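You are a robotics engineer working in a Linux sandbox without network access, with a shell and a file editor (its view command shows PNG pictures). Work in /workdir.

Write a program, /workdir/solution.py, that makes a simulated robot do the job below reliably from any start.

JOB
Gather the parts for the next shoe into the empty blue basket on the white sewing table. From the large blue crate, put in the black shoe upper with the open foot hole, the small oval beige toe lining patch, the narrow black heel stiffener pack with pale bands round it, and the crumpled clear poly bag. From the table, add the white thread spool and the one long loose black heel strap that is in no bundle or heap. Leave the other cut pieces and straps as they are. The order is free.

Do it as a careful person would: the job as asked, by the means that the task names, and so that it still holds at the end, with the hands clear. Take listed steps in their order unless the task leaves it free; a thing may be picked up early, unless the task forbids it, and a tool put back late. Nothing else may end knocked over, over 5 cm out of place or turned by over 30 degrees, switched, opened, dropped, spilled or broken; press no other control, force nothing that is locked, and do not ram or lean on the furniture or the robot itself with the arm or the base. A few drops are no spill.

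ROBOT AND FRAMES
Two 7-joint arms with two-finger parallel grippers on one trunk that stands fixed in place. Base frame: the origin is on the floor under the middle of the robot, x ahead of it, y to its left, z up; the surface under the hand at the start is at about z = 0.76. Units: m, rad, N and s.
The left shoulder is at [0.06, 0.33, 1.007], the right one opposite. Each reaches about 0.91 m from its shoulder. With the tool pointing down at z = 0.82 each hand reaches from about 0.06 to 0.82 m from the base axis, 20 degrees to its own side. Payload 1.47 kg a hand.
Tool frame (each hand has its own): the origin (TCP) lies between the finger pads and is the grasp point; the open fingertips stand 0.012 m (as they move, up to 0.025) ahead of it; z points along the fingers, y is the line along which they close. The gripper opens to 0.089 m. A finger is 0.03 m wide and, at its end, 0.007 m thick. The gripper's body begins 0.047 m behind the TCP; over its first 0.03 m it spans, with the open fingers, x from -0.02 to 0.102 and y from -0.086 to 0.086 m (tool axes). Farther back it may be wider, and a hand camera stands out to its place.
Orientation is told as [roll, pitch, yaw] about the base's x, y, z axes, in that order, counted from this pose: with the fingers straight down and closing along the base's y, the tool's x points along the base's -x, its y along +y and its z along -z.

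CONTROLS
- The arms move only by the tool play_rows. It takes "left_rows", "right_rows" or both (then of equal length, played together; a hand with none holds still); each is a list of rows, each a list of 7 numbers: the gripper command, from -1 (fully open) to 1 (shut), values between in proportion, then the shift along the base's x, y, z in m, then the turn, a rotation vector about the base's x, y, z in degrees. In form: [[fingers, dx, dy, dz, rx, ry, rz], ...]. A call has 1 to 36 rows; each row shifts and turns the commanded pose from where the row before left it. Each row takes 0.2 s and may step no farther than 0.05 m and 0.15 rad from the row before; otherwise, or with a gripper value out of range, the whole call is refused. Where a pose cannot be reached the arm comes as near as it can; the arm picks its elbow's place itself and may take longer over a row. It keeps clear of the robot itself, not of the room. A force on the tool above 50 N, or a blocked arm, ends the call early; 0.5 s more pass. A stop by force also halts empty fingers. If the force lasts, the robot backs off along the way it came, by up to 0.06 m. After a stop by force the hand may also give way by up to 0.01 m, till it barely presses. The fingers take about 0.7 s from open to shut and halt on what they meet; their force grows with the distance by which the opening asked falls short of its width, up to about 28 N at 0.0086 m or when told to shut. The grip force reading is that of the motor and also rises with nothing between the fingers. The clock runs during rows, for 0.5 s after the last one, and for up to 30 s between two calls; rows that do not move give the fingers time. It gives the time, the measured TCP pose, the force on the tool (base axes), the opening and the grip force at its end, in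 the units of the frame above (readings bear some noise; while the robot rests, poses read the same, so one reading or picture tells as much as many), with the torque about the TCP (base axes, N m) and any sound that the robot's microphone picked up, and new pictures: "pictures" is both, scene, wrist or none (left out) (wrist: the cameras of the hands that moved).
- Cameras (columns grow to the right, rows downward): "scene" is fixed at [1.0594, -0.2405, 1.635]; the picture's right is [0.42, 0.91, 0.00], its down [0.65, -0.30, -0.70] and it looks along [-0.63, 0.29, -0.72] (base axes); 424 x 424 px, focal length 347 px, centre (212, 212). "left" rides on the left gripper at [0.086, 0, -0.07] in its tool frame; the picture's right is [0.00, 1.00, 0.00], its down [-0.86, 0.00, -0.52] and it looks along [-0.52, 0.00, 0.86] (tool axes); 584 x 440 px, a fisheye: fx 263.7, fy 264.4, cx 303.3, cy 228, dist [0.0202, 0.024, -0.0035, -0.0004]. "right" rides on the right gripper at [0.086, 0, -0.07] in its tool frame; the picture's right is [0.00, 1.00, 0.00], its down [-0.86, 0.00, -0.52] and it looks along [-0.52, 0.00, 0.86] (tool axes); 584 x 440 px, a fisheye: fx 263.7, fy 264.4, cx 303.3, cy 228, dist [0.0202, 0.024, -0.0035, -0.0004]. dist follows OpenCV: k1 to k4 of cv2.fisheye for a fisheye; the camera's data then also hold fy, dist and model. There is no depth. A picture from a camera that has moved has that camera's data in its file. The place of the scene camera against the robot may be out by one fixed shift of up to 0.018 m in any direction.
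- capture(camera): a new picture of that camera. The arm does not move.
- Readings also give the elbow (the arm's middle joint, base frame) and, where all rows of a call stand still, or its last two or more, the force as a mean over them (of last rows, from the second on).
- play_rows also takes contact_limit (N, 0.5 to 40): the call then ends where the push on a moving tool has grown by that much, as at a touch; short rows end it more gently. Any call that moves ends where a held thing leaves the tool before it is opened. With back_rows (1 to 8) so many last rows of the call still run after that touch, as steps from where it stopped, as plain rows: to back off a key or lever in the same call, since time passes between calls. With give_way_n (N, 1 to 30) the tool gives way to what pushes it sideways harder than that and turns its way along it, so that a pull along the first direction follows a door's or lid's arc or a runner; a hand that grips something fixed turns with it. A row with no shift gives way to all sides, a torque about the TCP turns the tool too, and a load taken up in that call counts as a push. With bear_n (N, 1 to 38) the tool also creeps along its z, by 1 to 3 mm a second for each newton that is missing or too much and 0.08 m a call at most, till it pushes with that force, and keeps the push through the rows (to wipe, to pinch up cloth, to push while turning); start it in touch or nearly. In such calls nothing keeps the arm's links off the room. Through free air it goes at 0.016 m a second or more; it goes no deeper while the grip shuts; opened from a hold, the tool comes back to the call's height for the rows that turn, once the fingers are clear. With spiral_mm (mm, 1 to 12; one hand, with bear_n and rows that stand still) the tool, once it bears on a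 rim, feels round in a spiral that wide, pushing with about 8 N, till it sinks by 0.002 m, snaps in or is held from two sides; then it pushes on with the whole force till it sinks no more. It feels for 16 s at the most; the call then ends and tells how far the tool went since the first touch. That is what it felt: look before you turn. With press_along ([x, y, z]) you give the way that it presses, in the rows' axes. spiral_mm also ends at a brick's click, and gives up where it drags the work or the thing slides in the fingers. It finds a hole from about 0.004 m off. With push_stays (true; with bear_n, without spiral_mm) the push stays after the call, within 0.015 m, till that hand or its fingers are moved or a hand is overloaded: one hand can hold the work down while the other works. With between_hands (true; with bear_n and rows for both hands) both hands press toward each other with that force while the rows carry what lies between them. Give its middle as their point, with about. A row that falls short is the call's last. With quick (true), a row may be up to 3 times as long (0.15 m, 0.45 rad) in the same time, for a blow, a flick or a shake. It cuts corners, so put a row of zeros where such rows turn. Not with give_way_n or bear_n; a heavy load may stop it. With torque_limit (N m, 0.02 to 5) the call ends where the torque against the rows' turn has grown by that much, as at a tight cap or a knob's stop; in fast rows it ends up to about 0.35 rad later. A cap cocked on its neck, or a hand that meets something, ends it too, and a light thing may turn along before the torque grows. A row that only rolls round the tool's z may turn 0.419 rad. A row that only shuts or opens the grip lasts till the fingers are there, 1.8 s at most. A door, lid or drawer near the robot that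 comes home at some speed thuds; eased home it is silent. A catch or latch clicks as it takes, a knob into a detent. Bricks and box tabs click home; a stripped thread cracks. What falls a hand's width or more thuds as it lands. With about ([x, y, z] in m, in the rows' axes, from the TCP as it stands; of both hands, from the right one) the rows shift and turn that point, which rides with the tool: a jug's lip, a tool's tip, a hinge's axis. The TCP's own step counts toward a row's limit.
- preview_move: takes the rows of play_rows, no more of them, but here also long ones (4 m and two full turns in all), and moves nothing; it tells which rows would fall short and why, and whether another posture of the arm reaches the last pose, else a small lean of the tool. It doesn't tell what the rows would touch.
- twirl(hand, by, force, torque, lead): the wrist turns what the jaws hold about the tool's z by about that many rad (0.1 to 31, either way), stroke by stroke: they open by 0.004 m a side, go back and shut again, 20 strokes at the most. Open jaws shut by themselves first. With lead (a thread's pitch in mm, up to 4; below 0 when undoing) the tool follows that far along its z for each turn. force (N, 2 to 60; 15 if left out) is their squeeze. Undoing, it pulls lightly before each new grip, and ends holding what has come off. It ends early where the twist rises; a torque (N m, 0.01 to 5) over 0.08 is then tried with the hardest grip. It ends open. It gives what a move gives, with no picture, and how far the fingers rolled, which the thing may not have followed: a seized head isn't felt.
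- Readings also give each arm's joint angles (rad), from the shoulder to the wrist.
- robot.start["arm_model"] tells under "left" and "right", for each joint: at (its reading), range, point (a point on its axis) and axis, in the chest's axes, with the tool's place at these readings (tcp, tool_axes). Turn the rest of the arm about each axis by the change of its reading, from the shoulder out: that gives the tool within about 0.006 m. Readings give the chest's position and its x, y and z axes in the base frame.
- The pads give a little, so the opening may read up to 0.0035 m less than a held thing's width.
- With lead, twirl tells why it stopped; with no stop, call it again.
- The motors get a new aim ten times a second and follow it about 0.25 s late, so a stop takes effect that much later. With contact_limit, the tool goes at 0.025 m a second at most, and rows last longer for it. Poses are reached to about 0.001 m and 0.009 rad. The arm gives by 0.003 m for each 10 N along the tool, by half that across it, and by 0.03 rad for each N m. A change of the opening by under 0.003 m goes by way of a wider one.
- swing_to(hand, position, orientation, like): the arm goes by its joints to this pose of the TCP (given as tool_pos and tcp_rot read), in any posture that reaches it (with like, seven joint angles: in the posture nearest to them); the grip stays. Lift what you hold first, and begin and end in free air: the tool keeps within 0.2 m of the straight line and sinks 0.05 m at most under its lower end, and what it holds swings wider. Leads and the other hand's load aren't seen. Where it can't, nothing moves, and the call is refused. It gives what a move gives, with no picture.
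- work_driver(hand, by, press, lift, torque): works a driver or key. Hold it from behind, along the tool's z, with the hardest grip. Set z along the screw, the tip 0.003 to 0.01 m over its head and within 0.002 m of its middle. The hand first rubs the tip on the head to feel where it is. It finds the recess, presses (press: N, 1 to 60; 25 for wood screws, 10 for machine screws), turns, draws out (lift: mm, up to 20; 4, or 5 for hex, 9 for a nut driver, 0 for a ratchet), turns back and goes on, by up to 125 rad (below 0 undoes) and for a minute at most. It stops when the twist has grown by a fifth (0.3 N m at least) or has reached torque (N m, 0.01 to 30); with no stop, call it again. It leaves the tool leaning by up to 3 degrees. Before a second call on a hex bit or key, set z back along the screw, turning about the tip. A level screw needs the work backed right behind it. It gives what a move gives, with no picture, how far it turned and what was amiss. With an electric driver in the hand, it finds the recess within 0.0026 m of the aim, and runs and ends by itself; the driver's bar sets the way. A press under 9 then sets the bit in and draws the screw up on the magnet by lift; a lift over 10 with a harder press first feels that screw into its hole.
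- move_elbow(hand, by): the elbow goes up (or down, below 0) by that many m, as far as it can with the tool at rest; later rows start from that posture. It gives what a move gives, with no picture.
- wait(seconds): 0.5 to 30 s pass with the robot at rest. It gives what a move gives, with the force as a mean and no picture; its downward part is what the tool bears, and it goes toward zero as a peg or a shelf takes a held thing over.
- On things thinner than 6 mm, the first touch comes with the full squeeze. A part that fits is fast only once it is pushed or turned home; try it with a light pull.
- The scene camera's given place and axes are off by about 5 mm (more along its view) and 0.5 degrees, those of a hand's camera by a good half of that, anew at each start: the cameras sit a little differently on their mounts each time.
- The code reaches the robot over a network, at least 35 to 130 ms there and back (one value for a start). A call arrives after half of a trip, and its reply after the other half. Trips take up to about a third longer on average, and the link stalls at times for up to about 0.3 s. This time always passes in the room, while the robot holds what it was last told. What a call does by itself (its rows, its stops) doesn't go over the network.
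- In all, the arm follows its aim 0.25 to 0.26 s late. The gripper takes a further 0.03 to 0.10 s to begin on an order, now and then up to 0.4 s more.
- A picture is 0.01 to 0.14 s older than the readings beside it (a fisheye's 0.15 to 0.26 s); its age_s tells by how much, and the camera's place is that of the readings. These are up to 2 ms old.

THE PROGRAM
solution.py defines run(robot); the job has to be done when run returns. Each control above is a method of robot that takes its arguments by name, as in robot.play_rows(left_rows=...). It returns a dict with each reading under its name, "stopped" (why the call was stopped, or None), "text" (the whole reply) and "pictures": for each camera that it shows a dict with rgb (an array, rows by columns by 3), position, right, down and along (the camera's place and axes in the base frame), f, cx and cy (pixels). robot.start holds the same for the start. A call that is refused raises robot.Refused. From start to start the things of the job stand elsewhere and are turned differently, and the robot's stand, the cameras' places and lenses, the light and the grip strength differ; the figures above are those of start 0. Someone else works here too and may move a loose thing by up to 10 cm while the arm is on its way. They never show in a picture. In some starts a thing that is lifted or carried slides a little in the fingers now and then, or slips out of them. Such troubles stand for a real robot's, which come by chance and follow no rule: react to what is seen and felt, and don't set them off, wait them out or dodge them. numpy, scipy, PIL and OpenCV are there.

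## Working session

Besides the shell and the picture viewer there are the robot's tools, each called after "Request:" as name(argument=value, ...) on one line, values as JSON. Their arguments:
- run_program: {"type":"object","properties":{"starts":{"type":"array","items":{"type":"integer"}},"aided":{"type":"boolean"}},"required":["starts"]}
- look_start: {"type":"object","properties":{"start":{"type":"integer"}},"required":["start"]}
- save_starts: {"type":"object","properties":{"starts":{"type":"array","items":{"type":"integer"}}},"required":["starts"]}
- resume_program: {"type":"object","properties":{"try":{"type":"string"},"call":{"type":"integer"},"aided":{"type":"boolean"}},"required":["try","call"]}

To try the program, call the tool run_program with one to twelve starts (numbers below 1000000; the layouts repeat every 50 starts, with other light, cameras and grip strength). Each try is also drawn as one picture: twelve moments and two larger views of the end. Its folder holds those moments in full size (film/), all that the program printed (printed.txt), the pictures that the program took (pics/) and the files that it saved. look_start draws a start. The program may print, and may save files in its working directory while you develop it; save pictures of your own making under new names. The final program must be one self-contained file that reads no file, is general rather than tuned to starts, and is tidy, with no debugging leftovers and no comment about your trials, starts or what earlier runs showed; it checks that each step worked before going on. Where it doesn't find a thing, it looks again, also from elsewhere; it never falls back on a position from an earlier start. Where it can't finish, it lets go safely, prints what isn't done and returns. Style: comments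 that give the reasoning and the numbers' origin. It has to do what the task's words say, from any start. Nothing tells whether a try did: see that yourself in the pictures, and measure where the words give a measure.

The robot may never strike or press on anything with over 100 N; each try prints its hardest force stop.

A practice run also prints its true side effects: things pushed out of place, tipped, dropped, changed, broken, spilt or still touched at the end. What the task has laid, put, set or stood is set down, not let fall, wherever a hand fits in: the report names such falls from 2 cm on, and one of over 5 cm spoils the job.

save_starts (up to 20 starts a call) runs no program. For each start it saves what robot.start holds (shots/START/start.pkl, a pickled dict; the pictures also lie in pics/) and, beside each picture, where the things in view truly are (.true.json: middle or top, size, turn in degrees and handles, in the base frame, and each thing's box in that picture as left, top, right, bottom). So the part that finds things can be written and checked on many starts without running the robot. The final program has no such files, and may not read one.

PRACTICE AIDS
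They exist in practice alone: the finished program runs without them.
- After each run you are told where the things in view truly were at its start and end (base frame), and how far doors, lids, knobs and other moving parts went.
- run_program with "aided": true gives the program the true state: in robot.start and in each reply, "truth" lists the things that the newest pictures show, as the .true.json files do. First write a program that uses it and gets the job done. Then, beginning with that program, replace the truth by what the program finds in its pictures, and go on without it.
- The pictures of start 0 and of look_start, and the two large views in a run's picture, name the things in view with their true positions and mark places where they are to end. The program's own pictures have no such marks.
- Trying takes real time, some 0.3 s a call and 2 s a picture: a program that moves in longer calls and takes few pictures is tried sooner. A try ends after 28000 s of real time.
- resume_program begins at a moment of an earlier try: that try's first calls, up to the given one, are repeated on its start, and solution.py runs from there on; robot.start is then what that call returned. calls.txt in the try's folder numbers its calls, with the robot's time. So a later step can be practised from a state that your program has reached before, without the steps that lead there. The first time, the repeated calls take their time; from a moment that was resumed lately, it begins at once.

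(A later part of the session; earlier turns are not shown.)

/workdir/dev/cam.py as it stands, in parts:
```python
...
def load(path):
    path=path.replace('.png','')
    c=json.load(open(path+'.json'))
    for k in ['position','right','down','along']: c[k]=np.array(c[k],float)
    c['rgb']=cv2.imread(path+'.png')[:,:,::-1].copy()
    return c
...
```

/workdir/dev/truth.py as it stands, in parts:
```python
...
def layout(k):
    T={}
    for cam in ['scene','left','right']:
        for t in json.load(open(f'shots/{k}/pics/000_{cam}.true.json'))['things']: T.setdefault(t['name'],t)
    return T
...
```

```bash
mkdir -p /workdir/src; cd /workdir; cat > src/a_head.py <<'E'
"""Gather the six parts for the next shoe into the blue basket on the sewing table.

Each part goes through the same steps: find it with a hand camera, choose an arm, a grip and
a place in the basket that leave the hand clear of the walls, look once more from just above
it, take it, set it down by touch, and check in a picture that it lies in the basket. One arm
works at a time; the other stands aside and watches the basket, which is light and may move.

Lengths are in m, angles in rad, places in the robot's base frame. The sizes of the parts and
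the furniture are measured ones; where they stand is always taken from the pictures.
"""
from dataclasses import dataclass

import cv2
import numpy as np
from scipy import ndimage, optimize
from scipy.spatial.transform import Rotation

TABLE_Z = 0.76
BASKET_FLOOR_Z, BASKET_RIM_Z = 0.765, 0.867
BASKET_FLOOR, BASKET_MOUTH, BASKET_RIM = (0.1375, 0.0975), (0.165, 0.125), (0.18, 0.14)  # half sizes
CRATE_FLOOR_Z, CRATE_RIM_Z = 0.659, 0.722  # its floor is the top of the boards stacked in it
CRATE_WALL = 0.037  # width of the crate's rim
RED_TOP_Z = 0.825  # the red basket that leans over the crate's far end

TRAVEL_Z = 0.96  # an empty hand's fingertips pass 0.07 over the basket's rim
CARRY_Z = 1.0  # no part hangs more than 0.11 below the TCP
OPEN = 0.089
DEG = np.pi / 180
UP = np.array([0.0, 0.0, 1.0])
DOWN = np.diag([-1.0, 1.0, -1.0])  # tool axes at roll = pitch = yaw = 0


class Setback(Exception):
    """A step did not work; the part is looked for again."""


def heading(angle):
    """Level unit vector(s) at this angle from the base's x."""
    return np.stack([np.cos(angle), np.sin(angle)], -1)


def with_z(xy, z):
    xy = np.asarray(xy, float)
    return np.concatenate([xy, np.broadcast_to(z, xy.shape[:-1])[..., None]], -1)


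def rotation(vector):
    return Rotation.from_rotvec(vector).as_matrix()


def about_z(angle):
    return rotation(np.multiply.outer(angle, UP))


def tool_axes(yaw, pitch=0.0):
    """Fingers down; a positive pitch swings their tips toward the side of the hand's camera."""
    return about_z(yaw) @ rotation(np.multiply.outer(pitch, [0.0, 1.0, 0.0])) @ DOWN


E
cat > src/b_arm.py <<'E'
# ---------------------------------------------------------------------------------- the arms

def fingertip(gap):
    """How far the fingertips stand ahead of the TCP; measured by touching the table."""
    return float(np.interp(gap, [0, 0.02, 0.04, 0.06, OPEN], [0.0244, 0.0255, 0.024, 0.021, 0.0144]))


def hand_points(gap):
    """Points on the outside of the hand, in tool axes."""
    def box(xs, ys, zs):
        return np.stack(np.meshgrid(xs, ys, zs), -1).reshape(-1, 3)

    def both(y):
        return [-y, y]

    # The fingertips are meant to touch what the part lies on, so their last 0.015 is left out.
    knuckle = 0.052 + 0.38 * gap
    return np.vstack([
        box(both(0.015), both(gap / 2 + 0.008), [fingertip(gap) - 0.015]),
        box(both(0.015), both(gap / 2 + 0.022), [-0.015]),
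        box(both(0.018), both(knuckle), [-0.04, -0.065]),
        box([-0.02, 0.033], [-0.052, 0, 0.052], [-0.047, -0.1]),  # body
        box([0.071, 0.104], both(0.017), [-0.052, -0.09]),  # camera
        box([-0.057], both(0.022), [-0.078, -0.115]),  # connector box opposite the camera
        box(both(0.04), both(0.04), [-0.15, -0.2])])  # wrist


class Arm:
    """One arm. Rows count from the commanded pose, so that is what p and axes hold."""

    # From arm_model: joint 6 lies 0.247 behind the TCP and 0.076 beside the tool's axis, and
    # at most 0.649 from the shoulder. The last 0.014 is spared: a straight elbow is slow.
    WRIST_BACK, WRIST_ASIDE, STRETCH = 0.247, 0.076, 0.635
    # Joint 7 ends 5 degrees short of where the camera points at the arm's own shoulder.
    TWIST_MARGIN = 18 * DEG

    def __init__(self, robot, name):
        self.robot, self.name = robot, name
        self.side = 1 if name == "left" else -1
        self.shoulder = np.add(robot.start["chest position"], robot.start["arm_model"][name]["point"][0])
        self.reply = robot.start
        self.fingers = -1.0
        self.settled = False  # whether the arm is in the posture that the figures above assume
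        self.take_measured_pose()

    def reading(self, what):
        return self.reply[f"{self.name}_{what}"]

    def take_measured_pose(self):
        self.p = np.array(self.reading("tool_pos"), float)
        self.axes = Rotation.from_euler("xyz", self.reading("tcp_rot")).as_matrix() @ DOWN

    def bearing(self, p):
        return np.arctan2(p[..., 1] - self.shoulder[1], p[..., 0] - self.shoulder[0])

    def twist(self, p, axes):
        """The hand's yaw counted from the stop of joint 7: 0 to 2 pi."""
        turn = axes @ DOWN
        yaw = np.arctan2(turn[..., 1, 0] - turn[..., 0, 1], turn[..., 0, 0] + turn[..., 1, 1])
        return (yaw - self.bearing(p)) % (2 * np.pi)

    def can_twist(self, p, axes):
        return np.abs(self.twist(p, axes) - np.pi) < np.pi - self.TWIST_MARGIN

    def can_stretch(self, p, axes):
        z = axes[..., 2]
        wrist = p - self.WRIST_BACK * z - self.shoulder
        along = (wrist * z).sum(-1)
        across = np.linalg.norm(wrist - along[..., None] * z, axis=-1)
        return np.hypot(across - self.WRIST_ASIDE, along) <= self.STRETCH

    def leaned(self, p, axes):
        """The axes with the fingers swung outward just enough to reach p, and by how much."""
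        hinge = with_z(heading(self.bearing(p) - np.pi / 2), 0.0)
        lean = np.zeros(p.shape[:-1])
        new = axes
        for _ in range(25):
            short = ~self.can_stretch(p, new)
            if not short.any():
                break
            lean = lean + short * 2 * DEG
            new = rotation(hinge * lean[..., None]) @ axes
        return new, lean

    def play(self, rows, **options):
        """Play rows. True if a touch that was asked for ended them; other stops are setbacks."""
        for first in range(0, len(rows), 36):
            part = np.array(rows[first:first + 36], float)
            self.reply = self.robot.play_rows(**{f"{self.name}_rows": part.tolist()}, **options)
            stopped = self.reply["stopped"]
            short = "out of reach" in self.reply["text"]
            if stopped or short or "bear_n" in options:
                self.take_measured_pose()
            else:
                for row in part:
                    self.p = self.p + row[1:4]
                    self.axes = rotation(row[4:] * DEG) @ self.axes
            if stopped and "contact_limit" in options:
                return True
            if stopped or short:
                self.settled = self.settled and not short
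                raise Setback(stopped or "a pose was out of reach")
        return False

    def rows_through(self, poses, step):
        """Rows along straight lines. The hand turns the way round that spares joint 7's stop."""
        def split(p, axes):
            twist = self.twist(p, axes)
            tilt = axes @ DOWN @ about_z(-twist - self.bearing(p))
            return np.r_[p, twist, Rotation.from_matrix(tilt).as_rotvec()]

        rows, p, axes = [], self.p, self.axes
        for goal in poses:
            start, end = split(p, axes), split(*goal)
            change = end - start
            turn = abs(change[3] + self.bearing(end) - self.bearing(start)) + np.linalg.norm(change[4:])
            count = int(np.ceil(max(np.linalg.norm(change[:3]) / step, turn / 0.11, 1e-6)))
            for state in np.linspace(start, end, count + 1)[1:]:
                new = rotation(state[4:]) @ tool_axes(state[3] + self.bearing(state))
                turned = Rotation.from_matrix(new @ axes.T).as_rotvec()
                rows.append([self.fingers, *(state[:3] - p), *(turned / DEG)])
                p, axes = state[:3], new
        return rows

    def move(self, *poses, step=0.04):
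        """Go through these (position, axes), leaning where the arm is too short for them."""
        self.play(self.rows_through([(p, self.leaned(p, axes)[0]) for p, axes in poses], step))

    def travel(self, p, axes, height=TRAVEL_Z):
        """Up to a safe height, across, and down to the pose."""
        if not self.settled:
            self.move((with_z(self.p[:2], max(self.p[2], height)), self.axes))
            self.swing(with_z(p[:2], max(p[2], CARRY_Z)), axes)
        self.move((with_z(self.p[:2], max(self.p[2], height)), self.axes),
                  (with_z(p[:2], max(p[2], height)), axes), (p, axes))

    def swing(self, p, axes):
        """Go by the joints into the elbow-up posture, in which the arm lies in one upright plane."""
        axes = self.leaned(p, axes)[0]
        like = [-self.side * self.bearing(p), 0.3, 0.0, 1.7, 0.0, 1.2, self.twist(p, axes) - np.pi]
        self.reply = self.robot.swing_to(
            hand=self.name, position=p.tolist(), like=[float(q) for q in like],
            orientation=Rotation.from_matrix(axes @ DOWN).as_euler("xyz").tolist())
        self.take_measured_pose()
        if self.reply["stopped"]:
            raise Setback(self.reply["stopped"])
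        self.p, self.axes, self.settled = p, axes, True

    def lower(self, z, limit):
        """Go straight down, slowly, to this height or till the hand feels limit N."""
        goal = with_z(self.p[:2], z)
        return self.play(self.rows_through([(goal, self.axes)], 0.005), contact_limit=limit)

    def grip(self, gap, rows=1, **options):
        self.fingers = 1 - 2 * gap / OPEN
        self.play([[self.fingers, 0, 0, 0, 0, 0, 0]] * rows, **options)

    def look(self):
        """A picture at rest: a fisheye's is up to 0.26 s old and the arm follows 0.26 s late."""
        self.play([[self.fingers, 0, 0, 0, 0, 0, 0]], pictures="wrist")
        return Picture(self.reply["pictures"][self.name])


E
cat > src/c_room.py <<'E'
# ---------------------------------------------------------------------------------- the room

class Basket:
    def __init__(self, centre, angle):
        self.centre, self.angle = np.array(centre, float), angle

    def to_base(self, uv):
        """From the basket's own axes (u along it, v across it)."""
        return self.centre + np.asarray(uv) @ about_z(self.angle)[:2, :2].T

    def to_own(self, xy):
        return (np.asarray(xy) - self.centre) @ about_z(self.angle)[:2, :2]

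    def outside(self, xy, half, radius=0.03):
        """Distance outside a rounded rectangle of this half size; negative inside it."""
        over = np.abs(self.to_own(xy)) - half + radius
        return np.linalg.norm(np.maximum(over, 0), axis=-1) + np.minimum(over.max(-1), 0) - radius


class Crate:
    """Known by the outer corner of its rim that is nearest to the robot and the table."""
    SIZE = (0.78, 0.572)

    def __init__(self, corner, angle):
        self.corner, self.angle = np.array(corner, float), angle

    def to_base(self, uv):
        return self.corner + np.asarray(uv) @ about_z(self.angle)[:2, :2].T

    def inside(self, xy):
        """Distance inside the rim's outer edge."""
        own = (np.asarray(xy) - self.corner) @ about_z(self.angle)[:2, :2]
        return np.minimum(own, self.SIZE - own).min(-1)


class Room:
    """What stands in the hand's way, as a map of heights."""
    CELL, ORIGIN, SHAPE = 0.004, np.array([0.0, -0.8]), (280, 450)
    LEVELS = np.arange(0.665, 0.88, 0.005)

    def __init__(self, basket, crate, red, standing):
        cells = self.ORIGIN + self.CELL * np.moveaxis(np.indices(self.SHAPE), 0, -1)
        height = np.full(self.SHAPE, TABLE_Z)
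        inside = crate.inside(cells)
        height[inside > -0.02] = CRATE_RIM_Z
        height[inside > CRATE_WALL] = CRATE_FLOOR_Z
        if len(red):
            outline = cv2.convexHull(np.round((red - self.ORIGIN) / self.CELL).astype(np.int32)[:, ::-1])
            height[cv2.fillConvexPoly(np.zeros(self.SHAPE, np.uint8), outline, 1) > 0] = RED_TOP_Z
        flare = np.interp(basket.outside(cells, BASKET_FLOOR), [0, BASKET_MOUTH[0] - BASKET_FLOOR[0]],
                          [BASKET_FLOOR_Z, BASKET_RIM_Z])
        height = np.where(basket.outside(cells, BASKET_RIM) < 0, flare, height)
        for seen in standing:
            height = np.where(seen.covers(cells), np.maximum(height, seen.top), height)
        self.free = np.array([cv2.distanceTransform((height <= z + 1e-6).astype(np.uint8), cv2.DIST_L2, 5)
                              for z in self.LEVELS]).clip(0, 100) * self.CELL

    def clearance(self, points):
        """Level distance from each point to whatever reaches up to its height."""
        cell = np.round((points[..., :2] - self.ORIGIN) / self.CELL).astype(int).clip(0, np.array(self.SHAPE) - 1)
        level = (np.searchsorted(self.LEVELS, points[..., 2] - 0.002) - 1).clip(0)
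        return self.free[level, cell[..., 0], cell[..., 1]]

    def hand_clearance(self, arm, p, axes, gap):
        """The least clearance of the hand on its way straight down to each of these poses."""
        points, least = hand_points(gap), np.inf
        for rise in (0.0, 0.04, 0.08):
            above = p + rise * UP
            turned = np.einsum("nij,kj->nki", arm.leaned(above, axes)[0], points)
            least = np.minimum(least, self.clearance(above[:, None] + turned).min(-1))
        return least


@dataclass
class Seen:
    """Where a part lies: a box standing on the height base."""
    centre: np.ndarray
    angle: float
    length: float
    width: float
    base: float
    top: float

    def to_base(self, uv):
        return self.centre + np.asarray(uv) @ about_z(self.angle)[:2, :2].T

    def covers(self, xy):
        own = (xy - self.centre) @ about_z(self.angle)[:2, :2]
        return (np.abs(own) <= (self.length / 2, self.width / 2)).all(-1)

    def outline(self):
        grid = np.stack(np.meshgrid(np.linspace(-0.5, 0.5, 7), [-0.5, 0, 0.5]), -1).reshape(-1, 2)
        return self.to_base(grid * (self.length, self.width))


E
cat > src/e_parts.py <<'E'
# --------------------------------------------------------------------------------- the parts

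@dataclass
class Part:
    name: str
    in_crate: bool  # where the job says that it lies
    gap: float  # opening of the fingers on the way down
    pinches: tuple  # places to grip, along and across the part from its middle
    any_yaw: bool  # False: the fingers have to close across the part
    grip_lean: float  # how far the hand may lean when it takes the part
    tip: float  # how far the part may be tipped when it is set down
    depth: float  # of the TCP below a solid part's top; 0 for a soft part, pinched on its bed
    press: float  # N with which the fingertips bear on that bed while they shut
    spot: tuple  # place in the basket: toward the spool's end, toward the pack's side
    bed: float = 0.0  # height of what lies there already


def steps(limit, step):
    return np.arange(-limit, limit + step / 2, step)


# The basket's floor is 0.275 x 0.195. The pack (0.19 x 0.066) and the spool share one long
# side and the upper (0.215 x 0.095) takes the other. The flat parts go underneath and the
# bag on the upper, so that nothing reaches the rim. The spool may stand on the strap and the
# patch lies on the pack, which gives the order.
SPOOL = Part("white thread spool", False, 0.075, ((0, 0),), True, 32 * DEG, 2 * DEG, 0.02, 0, (0.1, 0.045))
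STRAP = Part("long loose heel strap", False, 0.035, tuple((u, 0) for u in steps(0.06, 0.01)), False,
             16 * DEG, 24 * DEG, 0, 3, (-0.02, -0.02))
PATCH = Part("toe lining patch", True, 0.04, ((0, 0),), False, 8 * DEG, 30 * DEG, 0, 4, (0.03, -0.055))
UPPER = Part("shoe upper", True, 0.055, ((0, -0.036), (0, 0.036)), False, 16 * DEG, 24 * DEG, 0, 2, (0, -0.045))
PACK = Part("black heel stiffener pack", True, OPEN, ((0, 0),), False, 16 * DEG, 10 * DEG, 0.008, 0, (-0.033, 0.045))
BAG = Part("empty poly bag", True, 0.07, tuple((u, v) for u in steps(0.04, 0.01) for v in steps(0.03, 0.01)),
           True, 32 * DEG, 30 * DEG, 0, 2, (-0.03, -0.035), 0.025)
PARTS = (SPOOL, STRAP, PATCH, UPPER, PACK, BAG)


E
cat > src/f_plan.py <<'E'
# ---------------------------------------------------------------------------------- planning

@dataclass
class Pose:
    p: np.ndarray
    axes: np.ndarray
    cost: float


def crowding(clearance):
    """Cost of passing this near to a wall. The basket's place is known to about 0.005."""
    return np.where(clearance < 0.006, np.inf, 4 * (1 - np.minimum(clearance, 0.026) / 0.026) ** 2)


def grips(arm, part, seen, room):
    """The poses in which this arm can take the part, best first."""
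    yaws = np.arange(0, 360, 15) * DEG if part.any_yaw else seen.angle + np.array([0, np.pi])
    options = np.array([(*pinch, yaw, pitch) for pinch in part.pinches for yaw in yaws
                        for pitch in steps(part.grip_lean, 8 * DEG)])
    axes = tool_axes(options[:, 2], options[:, 3])
    xy = seen.to_base(options[:, :2])
    if part.depth:
        p = with_z(xy, seen.top - part.depth)
    else:
        # It is the fingertips that meet at the pinch; when they lean, their lower corners.
        corner = np.stack([-0.015 * np.sign(options[:, 3].round(6)), 0 * xy[:, 0], 0 * xy[:, 0] + fingertip(part.gap)], -1)
        p = with_z(xy, seen.base) - np.einsum("nij,nj->ni", axes, corner)
    cost = (np.abs(options[:, 3]) / (16 * DEG)) ** 2 + (np.hypot(*options[:, :2].T) / 0.04) ** 2
    cost += 0.1 * np.abs(arm.twist(p, axes) - np.pi)
    good = arm.can_stretch(p + 0.02 * UP, axes) & arm.can_twist(p, axes)
    p, axes, cost = p[good], axes[good], cost[good]
    if not good.any():
        return []
    # The pack may stand so near a wall that the fingers have to draw it off first.
    raised = p + (0.02 * UP if part is PACK else 0)
    cost += crowding(room.hand_clearance(arm, raised, axes, part.gap))
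    return [Pose(p[i], axes[i], cost[i]) for i in np.argsort(cost) if np.isfinite(cost[i])]


def release_gap(part, seen):
    """Opening that frees the part and still fits between the basket's walls."""
    return min(seen.width + 0.014, OPEN) if part.depth else part.gap


def best_place(arm, part, seen, grip, basket, room):
    """The pose in which the part, held like this, lies at its spot in the basket, or None."""
    # The pack's side is the one nearer to the left arm, which alone reaches into the crate
    # and cannot tip the pack much; the spool's end is the farther one for the same reason.
    lengthwise = np.array([-1, 1]) * np.sign(basket.to_own((0.06, 0.33)))
    turns = np.arange(0, 360, 15) * DEG if part.any_yaw else basket.angle - seen.angle + np.array([0, np.pi])
    options = np.array([(du, dv, turn) for du in steps(0.02, 0.01) for dv in steps(0.02, 0.01) for turn in turns])
    spot = np.multiply(part.spot, lengthwise) + options[:, :2]
    turn = about_z(options[:, 2])
    held = grip.p - with_z(seen.centre, seen.base)
    p = with_z(basket.to_base(spot), BASKET_FLOOR_Z + part.bed) + turn @ held
    axes, lean = arm.leaned(p + 0.02 * UP, turn @ grip.axes)
    cost = (lean / max(part.tip, 10 * DEG)) ** 2 + (np.hypot(*options[:, :2].T) / 0.012) ** 2
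    cost += 0.1 * np.abs(arm.twist(p, axes) - arm.twist(grip.p, grip.axes))
    cost += crowding(room.hand_clearance(arm, p, axes, release_gap(part, seen)))
    cost[(lean > part.tip + 1e-6) | ~arm.can_twist(p, axes)] = np.inf
    best = np.argmin(cost)
    return Pose(p[best], axes[best], cost[best]) if np.isfinite(cost[best]) else None


def best_grip(arms, part, seen, basket, room):
    """(arm, grip) that serves best for both taking and placing. The first arm is preferred."""
    best, least = None, np.inf
    for extra, arm in enumerate(arms):
        for grip in grips(arm, part, seen, room)[:60]:
            if extra + grip.cost >= least:
                break
            place = best_place(arm, part, seen, grip, basket, room)
            if place and extra + grip.cost + place.cost < least:
                best, least = (arm, grip), extra + grip.cost + place.cost
    if best is None:
        raise Setback("no arm can take it from there to the basket")
    return best


def way_out(seen, room):
    """The shortest level shift that draws the part from under the rim of either basket."""
    outline = with_z(seen.outline(), RED_TOP_Z - 0.005)
    for distance in np.arange(0, 0.13, 0.01):
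        shifts = with_z(distance * heading(np.arange(0, 360, 15) * DEG), 0.0)
        clear = room.clearance(outline + shifts[:, None]).min(-1)
        if clear.max() > 0.004:
            return shifts[np.argmax(clear)]
    return np.zeros(3)


E
cat > src/g_job.py <<'E'
# ----------------------------------------------------------------------------------- the job

def viewpoint(arm, camera, target):
    """Tool pose that puts the hand's camera at this place with the target in clear view."""
    sight = np.subtract(target, camera)
    # The camera looks 31 degrees off the fingers' way; aiming 8 degrees short of that puts
    # the target above the part of the picture that the fingers hide.
    axes = tool_axes(np.arctan2(sight[1], sight[0]), 23 * DEG - np.arctan2(np.hypot(*sight[:2]), -sight[2]))
    return camera - axes @ (0.086, 0, -0.07), axes


class Job:
    def __init__(self, robot):
        self.robot = robot
        self.worker, self.watcher = Arm(robot, "left"), Arm(robot, "right")
        self.basket = self.crate = None
        self.red = np.zeros((0, 2))

    def room(self):
        return Room(self.basket, self.crate, self.red, [])

    def stand_aside(self, arm):
        """Out of the other arm's way, with the whole basket in view."""
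        y = arm.side * max(0.45, arm.side * self.basket.centre[1] + 0.42)
        pose = viewpoint(arm, np.array([0.3, y, 1.25]), with_z(self.basket.centre, BASKET_RIM_Z))
        arm.travel(*pose, height=CARRY_Z)

    def employ(self, arm):
        if arm is not self.worker:
            self.stand_aside(self.worker)
            self.worker, self.watcher = self.watcher, self.worker

    def approach(self, part):
        """Bring a hand over the part; returns where it lies and how to grip it."""
        seen = self.search(part)
        for _ in range(4):
            arm, grip = best_grip((self.worker, self.watcher), part, seen, self.basket, self.room())
            self.employ(arm)
            arm.grip(OPEN)
            above = with_z(grip.p[:2], seen.top + 0.11)
            near = np.linalg.norm(above - arm.p) < 0.03 and np.trace(grip.axes @ arm.axes.T) > 2.8
            arm.move((above, grip.axes)) if near else arm.travel(above, grip.axes)
            seen = self.see(part, arm.look(), seen)
            if seen is None:
                seen = self.search(part)
                continue
            again, closer = best_grip((self.worker, self.watcher), part, seen, self.basket, self.room())
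            if again is arm and np.linalg.norm(closer.p - grip.p) < 0.025 and np.trace(closer.axes @ grip.axes.T) > 2.7:
                return seen, closer
        raise Setback("it was not where it had been seen")

    def take(self, part, seen, grip):
        arm = self.worker
        arm.grip(part.gap)
        ready = grip.p + (seen.top - (grip.p[2] - fingertip(part.gap)) + 0.015) * UP
        arm.move((with_z(grip.p[:2], arm.p[2]), grip.axes), (ready, grip.axes), step=0.025)
        if part is PACK:
            self.take_pack(seen, grip)
        elif part.depth:
            if arm.lower(grip.p[2], 3):
                raise Setback("a finger met something on the way down")
            arm.grip(0)
        else:
            arm.lower(grip.p[2] - 0.015, 3)
            arm.grip(0, rows=6, bear_n=part.press)
        self.check_hold(part)
        held = Pose(arm.p, arm.axes, 0)
        lifted = arm.p + 0.02 * UP
        out = lifted + way_out(seen, self.room())
        arm.move((lifted, arm.axes), (out, arm.axes), (out + 0.05 * UP, arm.axes), step=0.015)
        self.check_hold(part)
        return held

    def take_pack(self, seen, grip):
        arm = self.worker
        across = heading(seen.angle + np.pi / 2)
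        space = [self.crate.inside(seen.centre + s * across * seen.width / 2) - CRATE_WALL for s in (-1, 1)]
        away = with_z(across if space[0] < space[1] else -across, 0.0)
        if 0 < self.crate.inside(seen.centre) and min(space) < 0.025:
            arm.move((arm.p + away * (OPEN / 2 - seen.width / 2 - 0.005), arm.axes))
            arm.lower(grip.p[2], 3)
            arm.play([[arm.fingers, *(away * 0.0005), 0, 0, 0]] * 14, bear_n=3)
            arm.play([[arm.fingers, *(away * 0.002), 0, 0, 0]] * 8)
            arm.lower(grip.p[2], 6)
        else:
            arm.lower(grip.p[2], 3)
        arm.grip(0)
        seen.centre = seen.centre + across * ((arm.p[:2] - seen.centre) @ across)

    def check_hold(self, part):
        # Empty fingers shut to 0.0003; the thinnest hold, the upper's wall, reads 0.0013.
        if self.worker.reading("finger_gap") < (0.02 if part.depth else 0.0007):
            raise Setback("the fingers are empty")

    def put(self, part, seen, held):
        arm = self.worker
        for _ in range(2):
            place = best_place(arm, part, seen, held, self.basket, self.room())
            if place is None:
                raise Setback("its place in the basket is out of reach")
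            arm.travel(with_z(place.p[:2], CARRY_Z), place.axes, height=CARRY_Z)
            self.check_hold(part)
            if _ == 0:
                self.watch_basket()
        arm.move((place.p + 0.08 * UP, place.axes), (place.p + 0.04 * UP, place.axes), step=0.025)
        arm.lower(place.p[2] - 0.015, 2)
        self.check_hold(part)
        if not part.depth:
            arm.move((arm.p + 0.003 * UP, arm.axes))
        arm.grip(release_gap(part, seen), rows=4)
        arm.move((arm.p + 0.04 * UP, arm.axes), (arm.p + 0.08 * UP, arm.axes), step=0.015)
        arm.move((with_z(arm.p[:2], CARRY_Z), arm.axes))

    def gather(self, part):
        for _ in range(4):
            try:
                seen, grip = self.approach(part)
                held = self.take(part, seen, grip)
                self.put(part, seen, held)
                if self.lies_in_basket(part):
                    return True
            except Setback as why:
                print(f"{part.name}: {why}")
                self.recover()
                if self.lies_in_basket(part):
                    return True
        return False

    def recover(self):
        arm = self.worker
        arm.grip(0.05 if arm.reading("finger_gap") < 0.04 else OPEN)
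        arm.move((with_z(arm.p[:2], max(arm.p[2], TRAVEL_Z)), arm.axes), step=0.025)

    def do(self):
        self.survey()
        missing = [part.name for part in PARTS if not self.gather(part)]
        print("Not in the basket: " + ", ".join(missing) if missing else "All six parts are in the basket.")


def run(robot):
    Job(robot).do()
E
cat > dev/aid0.py <<'E'


# ======== temporary truth stubs + logging
import json,time
LOG=open('log.txt','w');TR=open('truth.jsonl','w');TRUTH={};LABEL=['start']
def log(*a): print(*a,file=LOG,flush=True)
class Picture:
    def __init__(s,d): s.d=d
class Spy:
    def __init__(s,r): s.r=r;s.start=r.start;s.Refused=r.Refused;s.note(r.start)
    def note(s,o):
        for t in o.get('truth',[]): TRUTH[t['name']]=t
        for k,p in (o.get('pictures') or {}).items():
            print(json.dumps(dict(cam=k,label=LABEL[0],position=list(map(float,p['position'])),truth=o.get('truth'))),file=TR,flush=True)
    def __getattr__(s,n):
        def f(**k):
            o=getattr(s.r,n)(**k);s.note(o)
            h='left' if 'left_rows' in k or k.get('hand')=='left' else 'right'
            if 'time' in o:
                log('%.1f'%o['time'],n[:4],h[0],len(k.get(h+'_rows',[])),{a:b for a,b in k.items() if a in('contact_limit','bear_n','pictures')} or '',np.array(o[h+'_tool_pos']),np.degrees(o[h+'_tcp_rot']).round(),'F',o[h+'_force'],'gap',o[h+'_finger_gap'],o[h+'_grip_force'],'q',np.round(o[h+'_joint angles'],1),(o['stopped'] or '')[:150])
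            return o
        return f
def true_seen(part):
    t=TRUTH[part.name];c=np.array(t['centre'])
    if 'corners' in t:
        P=np.array(t['corners']);(cx,cy),(a,b),ang=cv2.minAreaRect((P[:,:2]*1000).astype(np.float32))
        if a<b: a,b,ang=b,a,ang+90
        base=min((CRATE_FLOOR_Z,0.719,TABLE_Z),key=lambda z:abs(z-P[:,2].min()))
        if part is UPPER: b=0.09
        return Seen(c[:2] if part in(UPPER,STRAP) else np.array([cx,cy])/1000,ang*DEG,a/1000,b/1000,base,t['top_z'])
    s=t['size'];return Seen(c[:2],(t['yaw']+90)*DEG,s[1],s[0],*t['foot_top_z'])
def true_basket():
    b=TRUTH['blue basket'];return Basket(b['centre'][:2],b['yaw']*DEG)
def overview(self,crate):
    a=self.worker
    if crate: self.employ(a if a.name=='left' else self.watcher);a=self.worker;a.travel(np.array([0.62,0.36,1.0]),tool_axes(np.pi))
    else: a.travel(np.array([0.60,0.03,1.0]),tool_axes(a.bearing(np.array([0.6,0.03]))+np.pi))
    a.grip(OPEN)
    return a.look()
def survey(self):
    self.basket=true_basket();off=np.array(TRUTH[PACK.name]['centre'][:2])-[0.679,0.247]
    self.crate=Crate(off+(0.41,0.168),0.);self.red=off+np.array([(0.78,0.35),(0.86,0.28),(1.0,0.2),(1.1,0.5),(0.95,0.55)])
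    self.stand_aside(self.watcher)
def search(self,part):
    LABEL[0]='search '+part.name;overview(self,part.in_crate);log('==',part.name,true_seen(part));LABEL[0]='close '+part.name;return true_seen(part)
def see(self,part,pic,seen): log('   close',true_seen(part));return true_seen(part)
def watch_basket(self):
    LABEL[0]='watch';self.watcher.look();self.worker.look();self.basket=true_basket();log('   basket',self.basket.centre,self.basket.angle/DEG)
def lies_in_basket(self,part):
    LABEL[0]='check '+part.name;a=self.worker
    a.travel(with_z(self.basket.centre,CARRY_Z),a.axes if a.can_twist(self.basket.centre,a.axes) else tool_axes(np.pi));a.grip(OPEN);a.look()
    self.basket=true_basket();t=TRUTH[part.name];log('   ->',self.basket.to_own(t['centre'][:2]).round(3),{k:v for k,v in t.items() if k not in('box','name')})
    return self.basket.outside(np.array(t['centre'][:2]),BASKET_MOUTH)<0
for f in (survey,search,see,watch_basket,lies_in_basket): setattr(Job,f.__name__,f)
def run(robot):
    t=time.time();Job(Spy(robot)).do();print('wall %.0f'%(time.time()-t))
E
cat src/a_head.py src/b_arm.py src/c_room.py src/e_parts.py src/f_plan.py src/g_job.py dev/aid0.py > solution.py
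cat > dev/plan_test.py <<'E'
import sys,pickle,time,os
sys.path.insert(0,'dev');from truth import layout
os.makedirs('/tmp/pt',exist_ok=True);src=open('solution.py').read();here=os.getcwd();os.chdir('/tmp/pt');exec(src);os.chdir(here)
class Rb: pass
for k in range(35):
    r=Rb();r.start=pickle.load(open(f'shots/{k}/start.pkl','rb'));TRUTH.clear();TRUTH.update(layout(k))
    j=Job(r);j.stand_aside=lambda a:None;j.survey();out=[];t=time.time();room=j.room()
    for part in PARTS:
        if part.name not in TRUTH: out.append('-');continue
        s=true_seen(part)
        try:
            arm,g=best_grip((j.worker,j.watcher),part,s,j.basket,room);p=best_place(arm,part,s,g,j.basket,room)
            f=lambda P:'%2.0f/%2.0f'%(np.degrees(np.arccos(-P.axes[2,2])),1000*min(0.099,room.hand_clearance(arm,P.p[None],P.axes[None],part.gap if P is g else release_gap(part,s))[0]))
            out.append('%s %s %s c%.1f'%(arm.name[0],f(g),f(p),g.cost+p.cost))
        except Setback as e: out.append('FAIL'+' '*14)
    print('%2d'%k,' | '.join(out),'%.1fs'%(time.time()-t))
E
python3 dev/plan_test.py
```

```text
 0 l  8/97  8/12 c2.3 | l  0/74  0/30 c0.1 | l  8/56  8/11 c2.4 | l  0/52  0/32 c1.3 | l  8/ 0  8/16 c3.7 | l  0/ 9  0/28 c3.1 6.4s
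 1 r  8/99  8/12 c2.2 | l  8/99  8/32 c0.4 | l  0/56 14/12 c2.2 | l  0/48  4/34 c1.1 | l  0/ 0  0/16 c3.5 | l 16/18 15/32 c2.9 5.8s
 2 l  8/50  8/12 c2.4 | l  0/32  0/28 c0.2 | l  0/56  0/12 c4.0 | l  0/52  0/30 c1.3 | l  0/ 0  0/16 c3.5 | l  0/11  0/24 c3.0 4.7s
 3 l 24/36 24/12 c3.5 | r  8/12  8/24 c3.1 | l  0/56  0/12 c4.0 | l  0/48  0/32 c1.3 | l  8/ 0  8/14 c3.9 | l 16/18 16/28 c3.1 1.3s
 4 l  8/28  8/12 c2.3 | l  0/40  0/28 c0.2 | l  0/56  0/12 c4.0 | l  0/48  0/32 c1.1 | l  0/ 0  0/16 c3.5 | l 16/17 16/32 c2.9 1.1s
 5 l  8/30  8/12 c2.4 | l  8/20  8/28 c0.6 | l  8/56  7/ 8 c3.7 | l  0/48  0/32 c1.3 | l  8/ 0  8/16 c3.7 | l 16/18 16/24 c3.2 1.9s
 6 l  8/40  8/16 c2.4 | l  0/44  0/29 c0.2 | l  0/56  0/12 c4.1 | l  0/52  0/30 c1.1 | l  0/ 0  0/16 c3.5 | l  0/13  0/28 c2.9 3.0s
 7 l  0/82  0/ 8 c2.9 | l  0/93  0/26 c0.2 | l  8/56  7/11 c2.4 | l  0/52  0/32 c1.1 | l  0/ 0  0/14 c3.7 | l 16/18 16/42 c2.9 5.5s
 8 l  8/99  8/12 c2.3 | l  0/24 nan/30 c0.3 | l  8/56  8/14 c3.9 | l  0/52  0/30 c1.3 | l  8/ 0  8/16 c3.7 | l  0/11  0/36 c3.0 3.3s
 9 r  0/29  0/12 c2.8 | l  0/78 10/40 c0.3 | l  0/56 24/16 c1.3 | l  0/52 10/40 c1.4 | l  8/ 0  8/16 c3.7 | l  0/11  2/32 c3.0 5.4s
10 l  8/51  8/12 c2.3 | l 16/24 16/28 c1.5 | l  0/56  0/12 c4.0 | l  0/52  0/32 c1.1 | l  8/ 0  8/ 8 c2.9 | l 16/18 16/32 c2.9 2.4s
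11 l  8/50  8/12 c2.4 | l  0/55  0/28 c0.2 | l  0/56  0/12 c4.0 | l  0/52  0/32 c1.1 | l  8/ 0  8/16 c3.7 | l 16/18 16/24 c2.8 1.9s
12 l  8/99  8/14 c2.6 | l  0/28  0/28 c0.2 | l  0/56  0/12 c4.0 | l  0/52  0/30 c1.1 | l  8/ 0  8/16 c3.7 | l 16/18 16/26 c2.8 3.0s
13 l  8/76  8/12 c2.3 | l  0/99  0/28 c0.1 | l  0/56  0/12 c4.0 | l  0/52  0/32 c1.2 | l  8/ 0  8/ 8 c3.7 | l  0/11 nan/30 c3.0 5.0s
14 l  8/99  8/11 c2.4 | l  0/22  0/30 c0.4 | l  8/52  8/14 c3.9 | l  0/52  0/30 c1.1 | l  0/ 0  0/14 c3.7 | l 16/18 16/30 c2.9 2.8s
15 r  8/99  8/12 c2.2 | l  0/99 14/38 c0.6 | l  8/56 36/18 c2.5 | l  0/52 18/35 c1.7 | l  8/ 0 10/11 c4.5 | l  0/11  8/30 c3.1 6.6s
16 l  8/65  8/16 c2.4 | l nan/64 nan/29 c0.2 | l  0/56  0/12 c4.0 | l  0/52  0/30 c1.1 | l  0/ 0  0/16 c3.5 | l  0/13  0/28 c2.9 3.5s
17 l  8/99  8/11 c2.5 | l  0/98  0/29 c0.1 | l  8/56  6/ 8 c3.7 | l  0/52  0/30 c1.3 | l  0/ 0  0/16 c3.5 | l  0/ 9  0/38 c3.1 5.7s
18 r  8/99  8/11 c2.4 | l  0/99 10/35 c0.4 | l  0/56 24/17 c2.0 | l  0/52 12/38 c1.4 | l  8/ 0  8/14 c3.9 | l 16/18 19/26 c3.0 6.2s
19 l  8/81  8/ 8 c2.4 | l  0/80  0/28 c0.2 | l  8/56  8/14 c3.9 | l  0/52  0/32 c1.1 | l  8/ 0  8/16 c3.7 | l 16/18 16/23 c2.8 5.0s
20 l  8/47  8/12 c2.4 | l  0/72  0/28 c0.2 | l  0/56  0/12 c4.0 | l  0/52  0/32 c1.1 | l  8/ 0  8/16 c3.7 | l 16/18 16/28 c2.9 2.7s
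21 l 16/99 17/17 c3.0 | l  0/99  0/28 c0.1 | l  8/56  3/14 c3.9 | l  0/48  0/30 c1.0 | l  0/ 0  0/13 c3.8 | l 16/17 16/28 c3.0 2.0s
22 l  0/24  0/12 c2.2 | l  0/28  0/28 c0.1 | l  8/56  8/16 c3.7 | l  0/48  0/32 c1.3 | l  8/ 0  8/ 8 c2.9 | l 16/17 16/28 c3.2 1.1s
23 l  8/67  8/12 c2.3 | l  0/74  0/30 c0.2 | l  0/56  0/12 c4.0 | l  0/52  0/32 c1.1 | l  8/ 0  8/ 8 c3.0 | l  0/13  0/24 c2.9 3.7s
24 l  8/32  8/12 c2.3 | l  0/26  0/28 c0.1 | l  0/56  0/12 c4.1 | l  0/52  0/30 c1.2 | l  8/ 0  8/16 c3.7 | l  0/11  0/32 c3.0 4.5s
25 r  8/99  8/ 8 c3.1 | l  0/99  2/30 c0.1 | l  8/56 14/14 c2.3 | l  0/52  4/34 c1.3 | l  0/ 0  0/14 c3.6 | l  0/ 9  0/26 c3.2 6.2s
26 l  8/38  8/ 8 c2.3 | l  0/29  0/28 c0.1 | l  0/56  0/12 c4.0 | l  0/52  0/32 c1.2 | l  0/ 0  0/16 c3.5 | l  0/ 9  0/36 c3.1 4.2s
27 l  8/99  8/12 c2.3 | l  0/64  0/28 c0.2 | l  0/56  0/12 c4.0 | l  0/52  0/32 c1.1 | l  0/ 0  0/16 c3.5 | l 16/18 16/33 c2.9 3.3s
28 l  8/24  8/12 c2.4 | l  0/56  0/28 c0.1 | l  0/56  0/12 c4.0 | l  0/52  0/32 c1.2 | l  8/ 0  8/16 c3.7 | l 16/17 16/22 c3.0 3.2s
29 l  0/64 nan/11 c2.2 | l  0/70  0/32 c0.1 | l  0/52  0/16 c3.5 | l  0/52  0/32 c1.2 | l  0/ 0  0/16 c3.5 | l  0/11 nan/32 c3.0 4.8s
30 l  8/87  8/11 c2.5 | l  0/99  0/30 c0.2 | l  0/56  0/13 c3.9 | l  0/52  0/30 c1.1 | l  0/ 0  0/14 c3.6 | l  0/13  0/38 c2.9 5.4s
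31 l  8/99  8/12 c2.3 | l  0/67  0/30 c0.1 | l  8/56  9/12 c2.3 | l  0/52  0/32 c1.3 | l  8/ 0  8/ 8 c3.0 | l  0/11 nan/28 c3.0 3.4s
32 l  8/99  8/ 9 c2.9 | l  0/65  0/29 c0.2 | l  8/56  8/13 c4.2 | l  0/52  0/31 c1.1 | l  0/ 0  0/14 c3.7 | l 16/18 16/42 c2.8 3.1s
33 r  8/99  8/13 c2.2 | l  0/99  0/30 c0.1 | l  8/56  2/14 c3.9 | l  0/52  0/30 c1.2 | l  0/ 0  0/14 c3.6 | l  0/13  0/26 c3.1 5.8s
34 l  8/49  8/16 c2.4 | l  0/90  0/28 c0.2 | l  0/56  0/13 c3.9 | l  0/52  0/32 c1.1 | l  8/ 0  8/16 c3.7 | l  0/13  0/24 c2.9 5.2s/workdir/dev/plan_test.py:13: RuntimeWarning: invalid value encountered in arccos
  f=lambda P:'%2.0f/%2.0f'%(np.degrees(np.arccos(-P.axes[2,2])),1000*min(0.099,room.hand_clearance(arm,P.p[None],P.axes[None],part.gap if P is g else release_gap(part,s))[0]))
```

```bash
cd /workdir; sed -i 's/0, 4, (0.03, -0.055))/0, 4, (0.02, -0.035))/; s/0, 3, (-0.02, -0.02))/0, 3, (-0.025, 0.01))/; s/0.008, 0, (-0.033, 0.045))/0.008, 0, (-0.035, 0.04))/; s/0.02, 0, (0.1, 0.045))/0.02, 0, (0.1, 0.04))/' src/e_parts.py; cat src/a_head.py src/b_arm.py src/c_room.py src/e_parts.py src/f_plan.py src/g_job.py dev/aid0.py > solution.py
```

```text
(no output)
```

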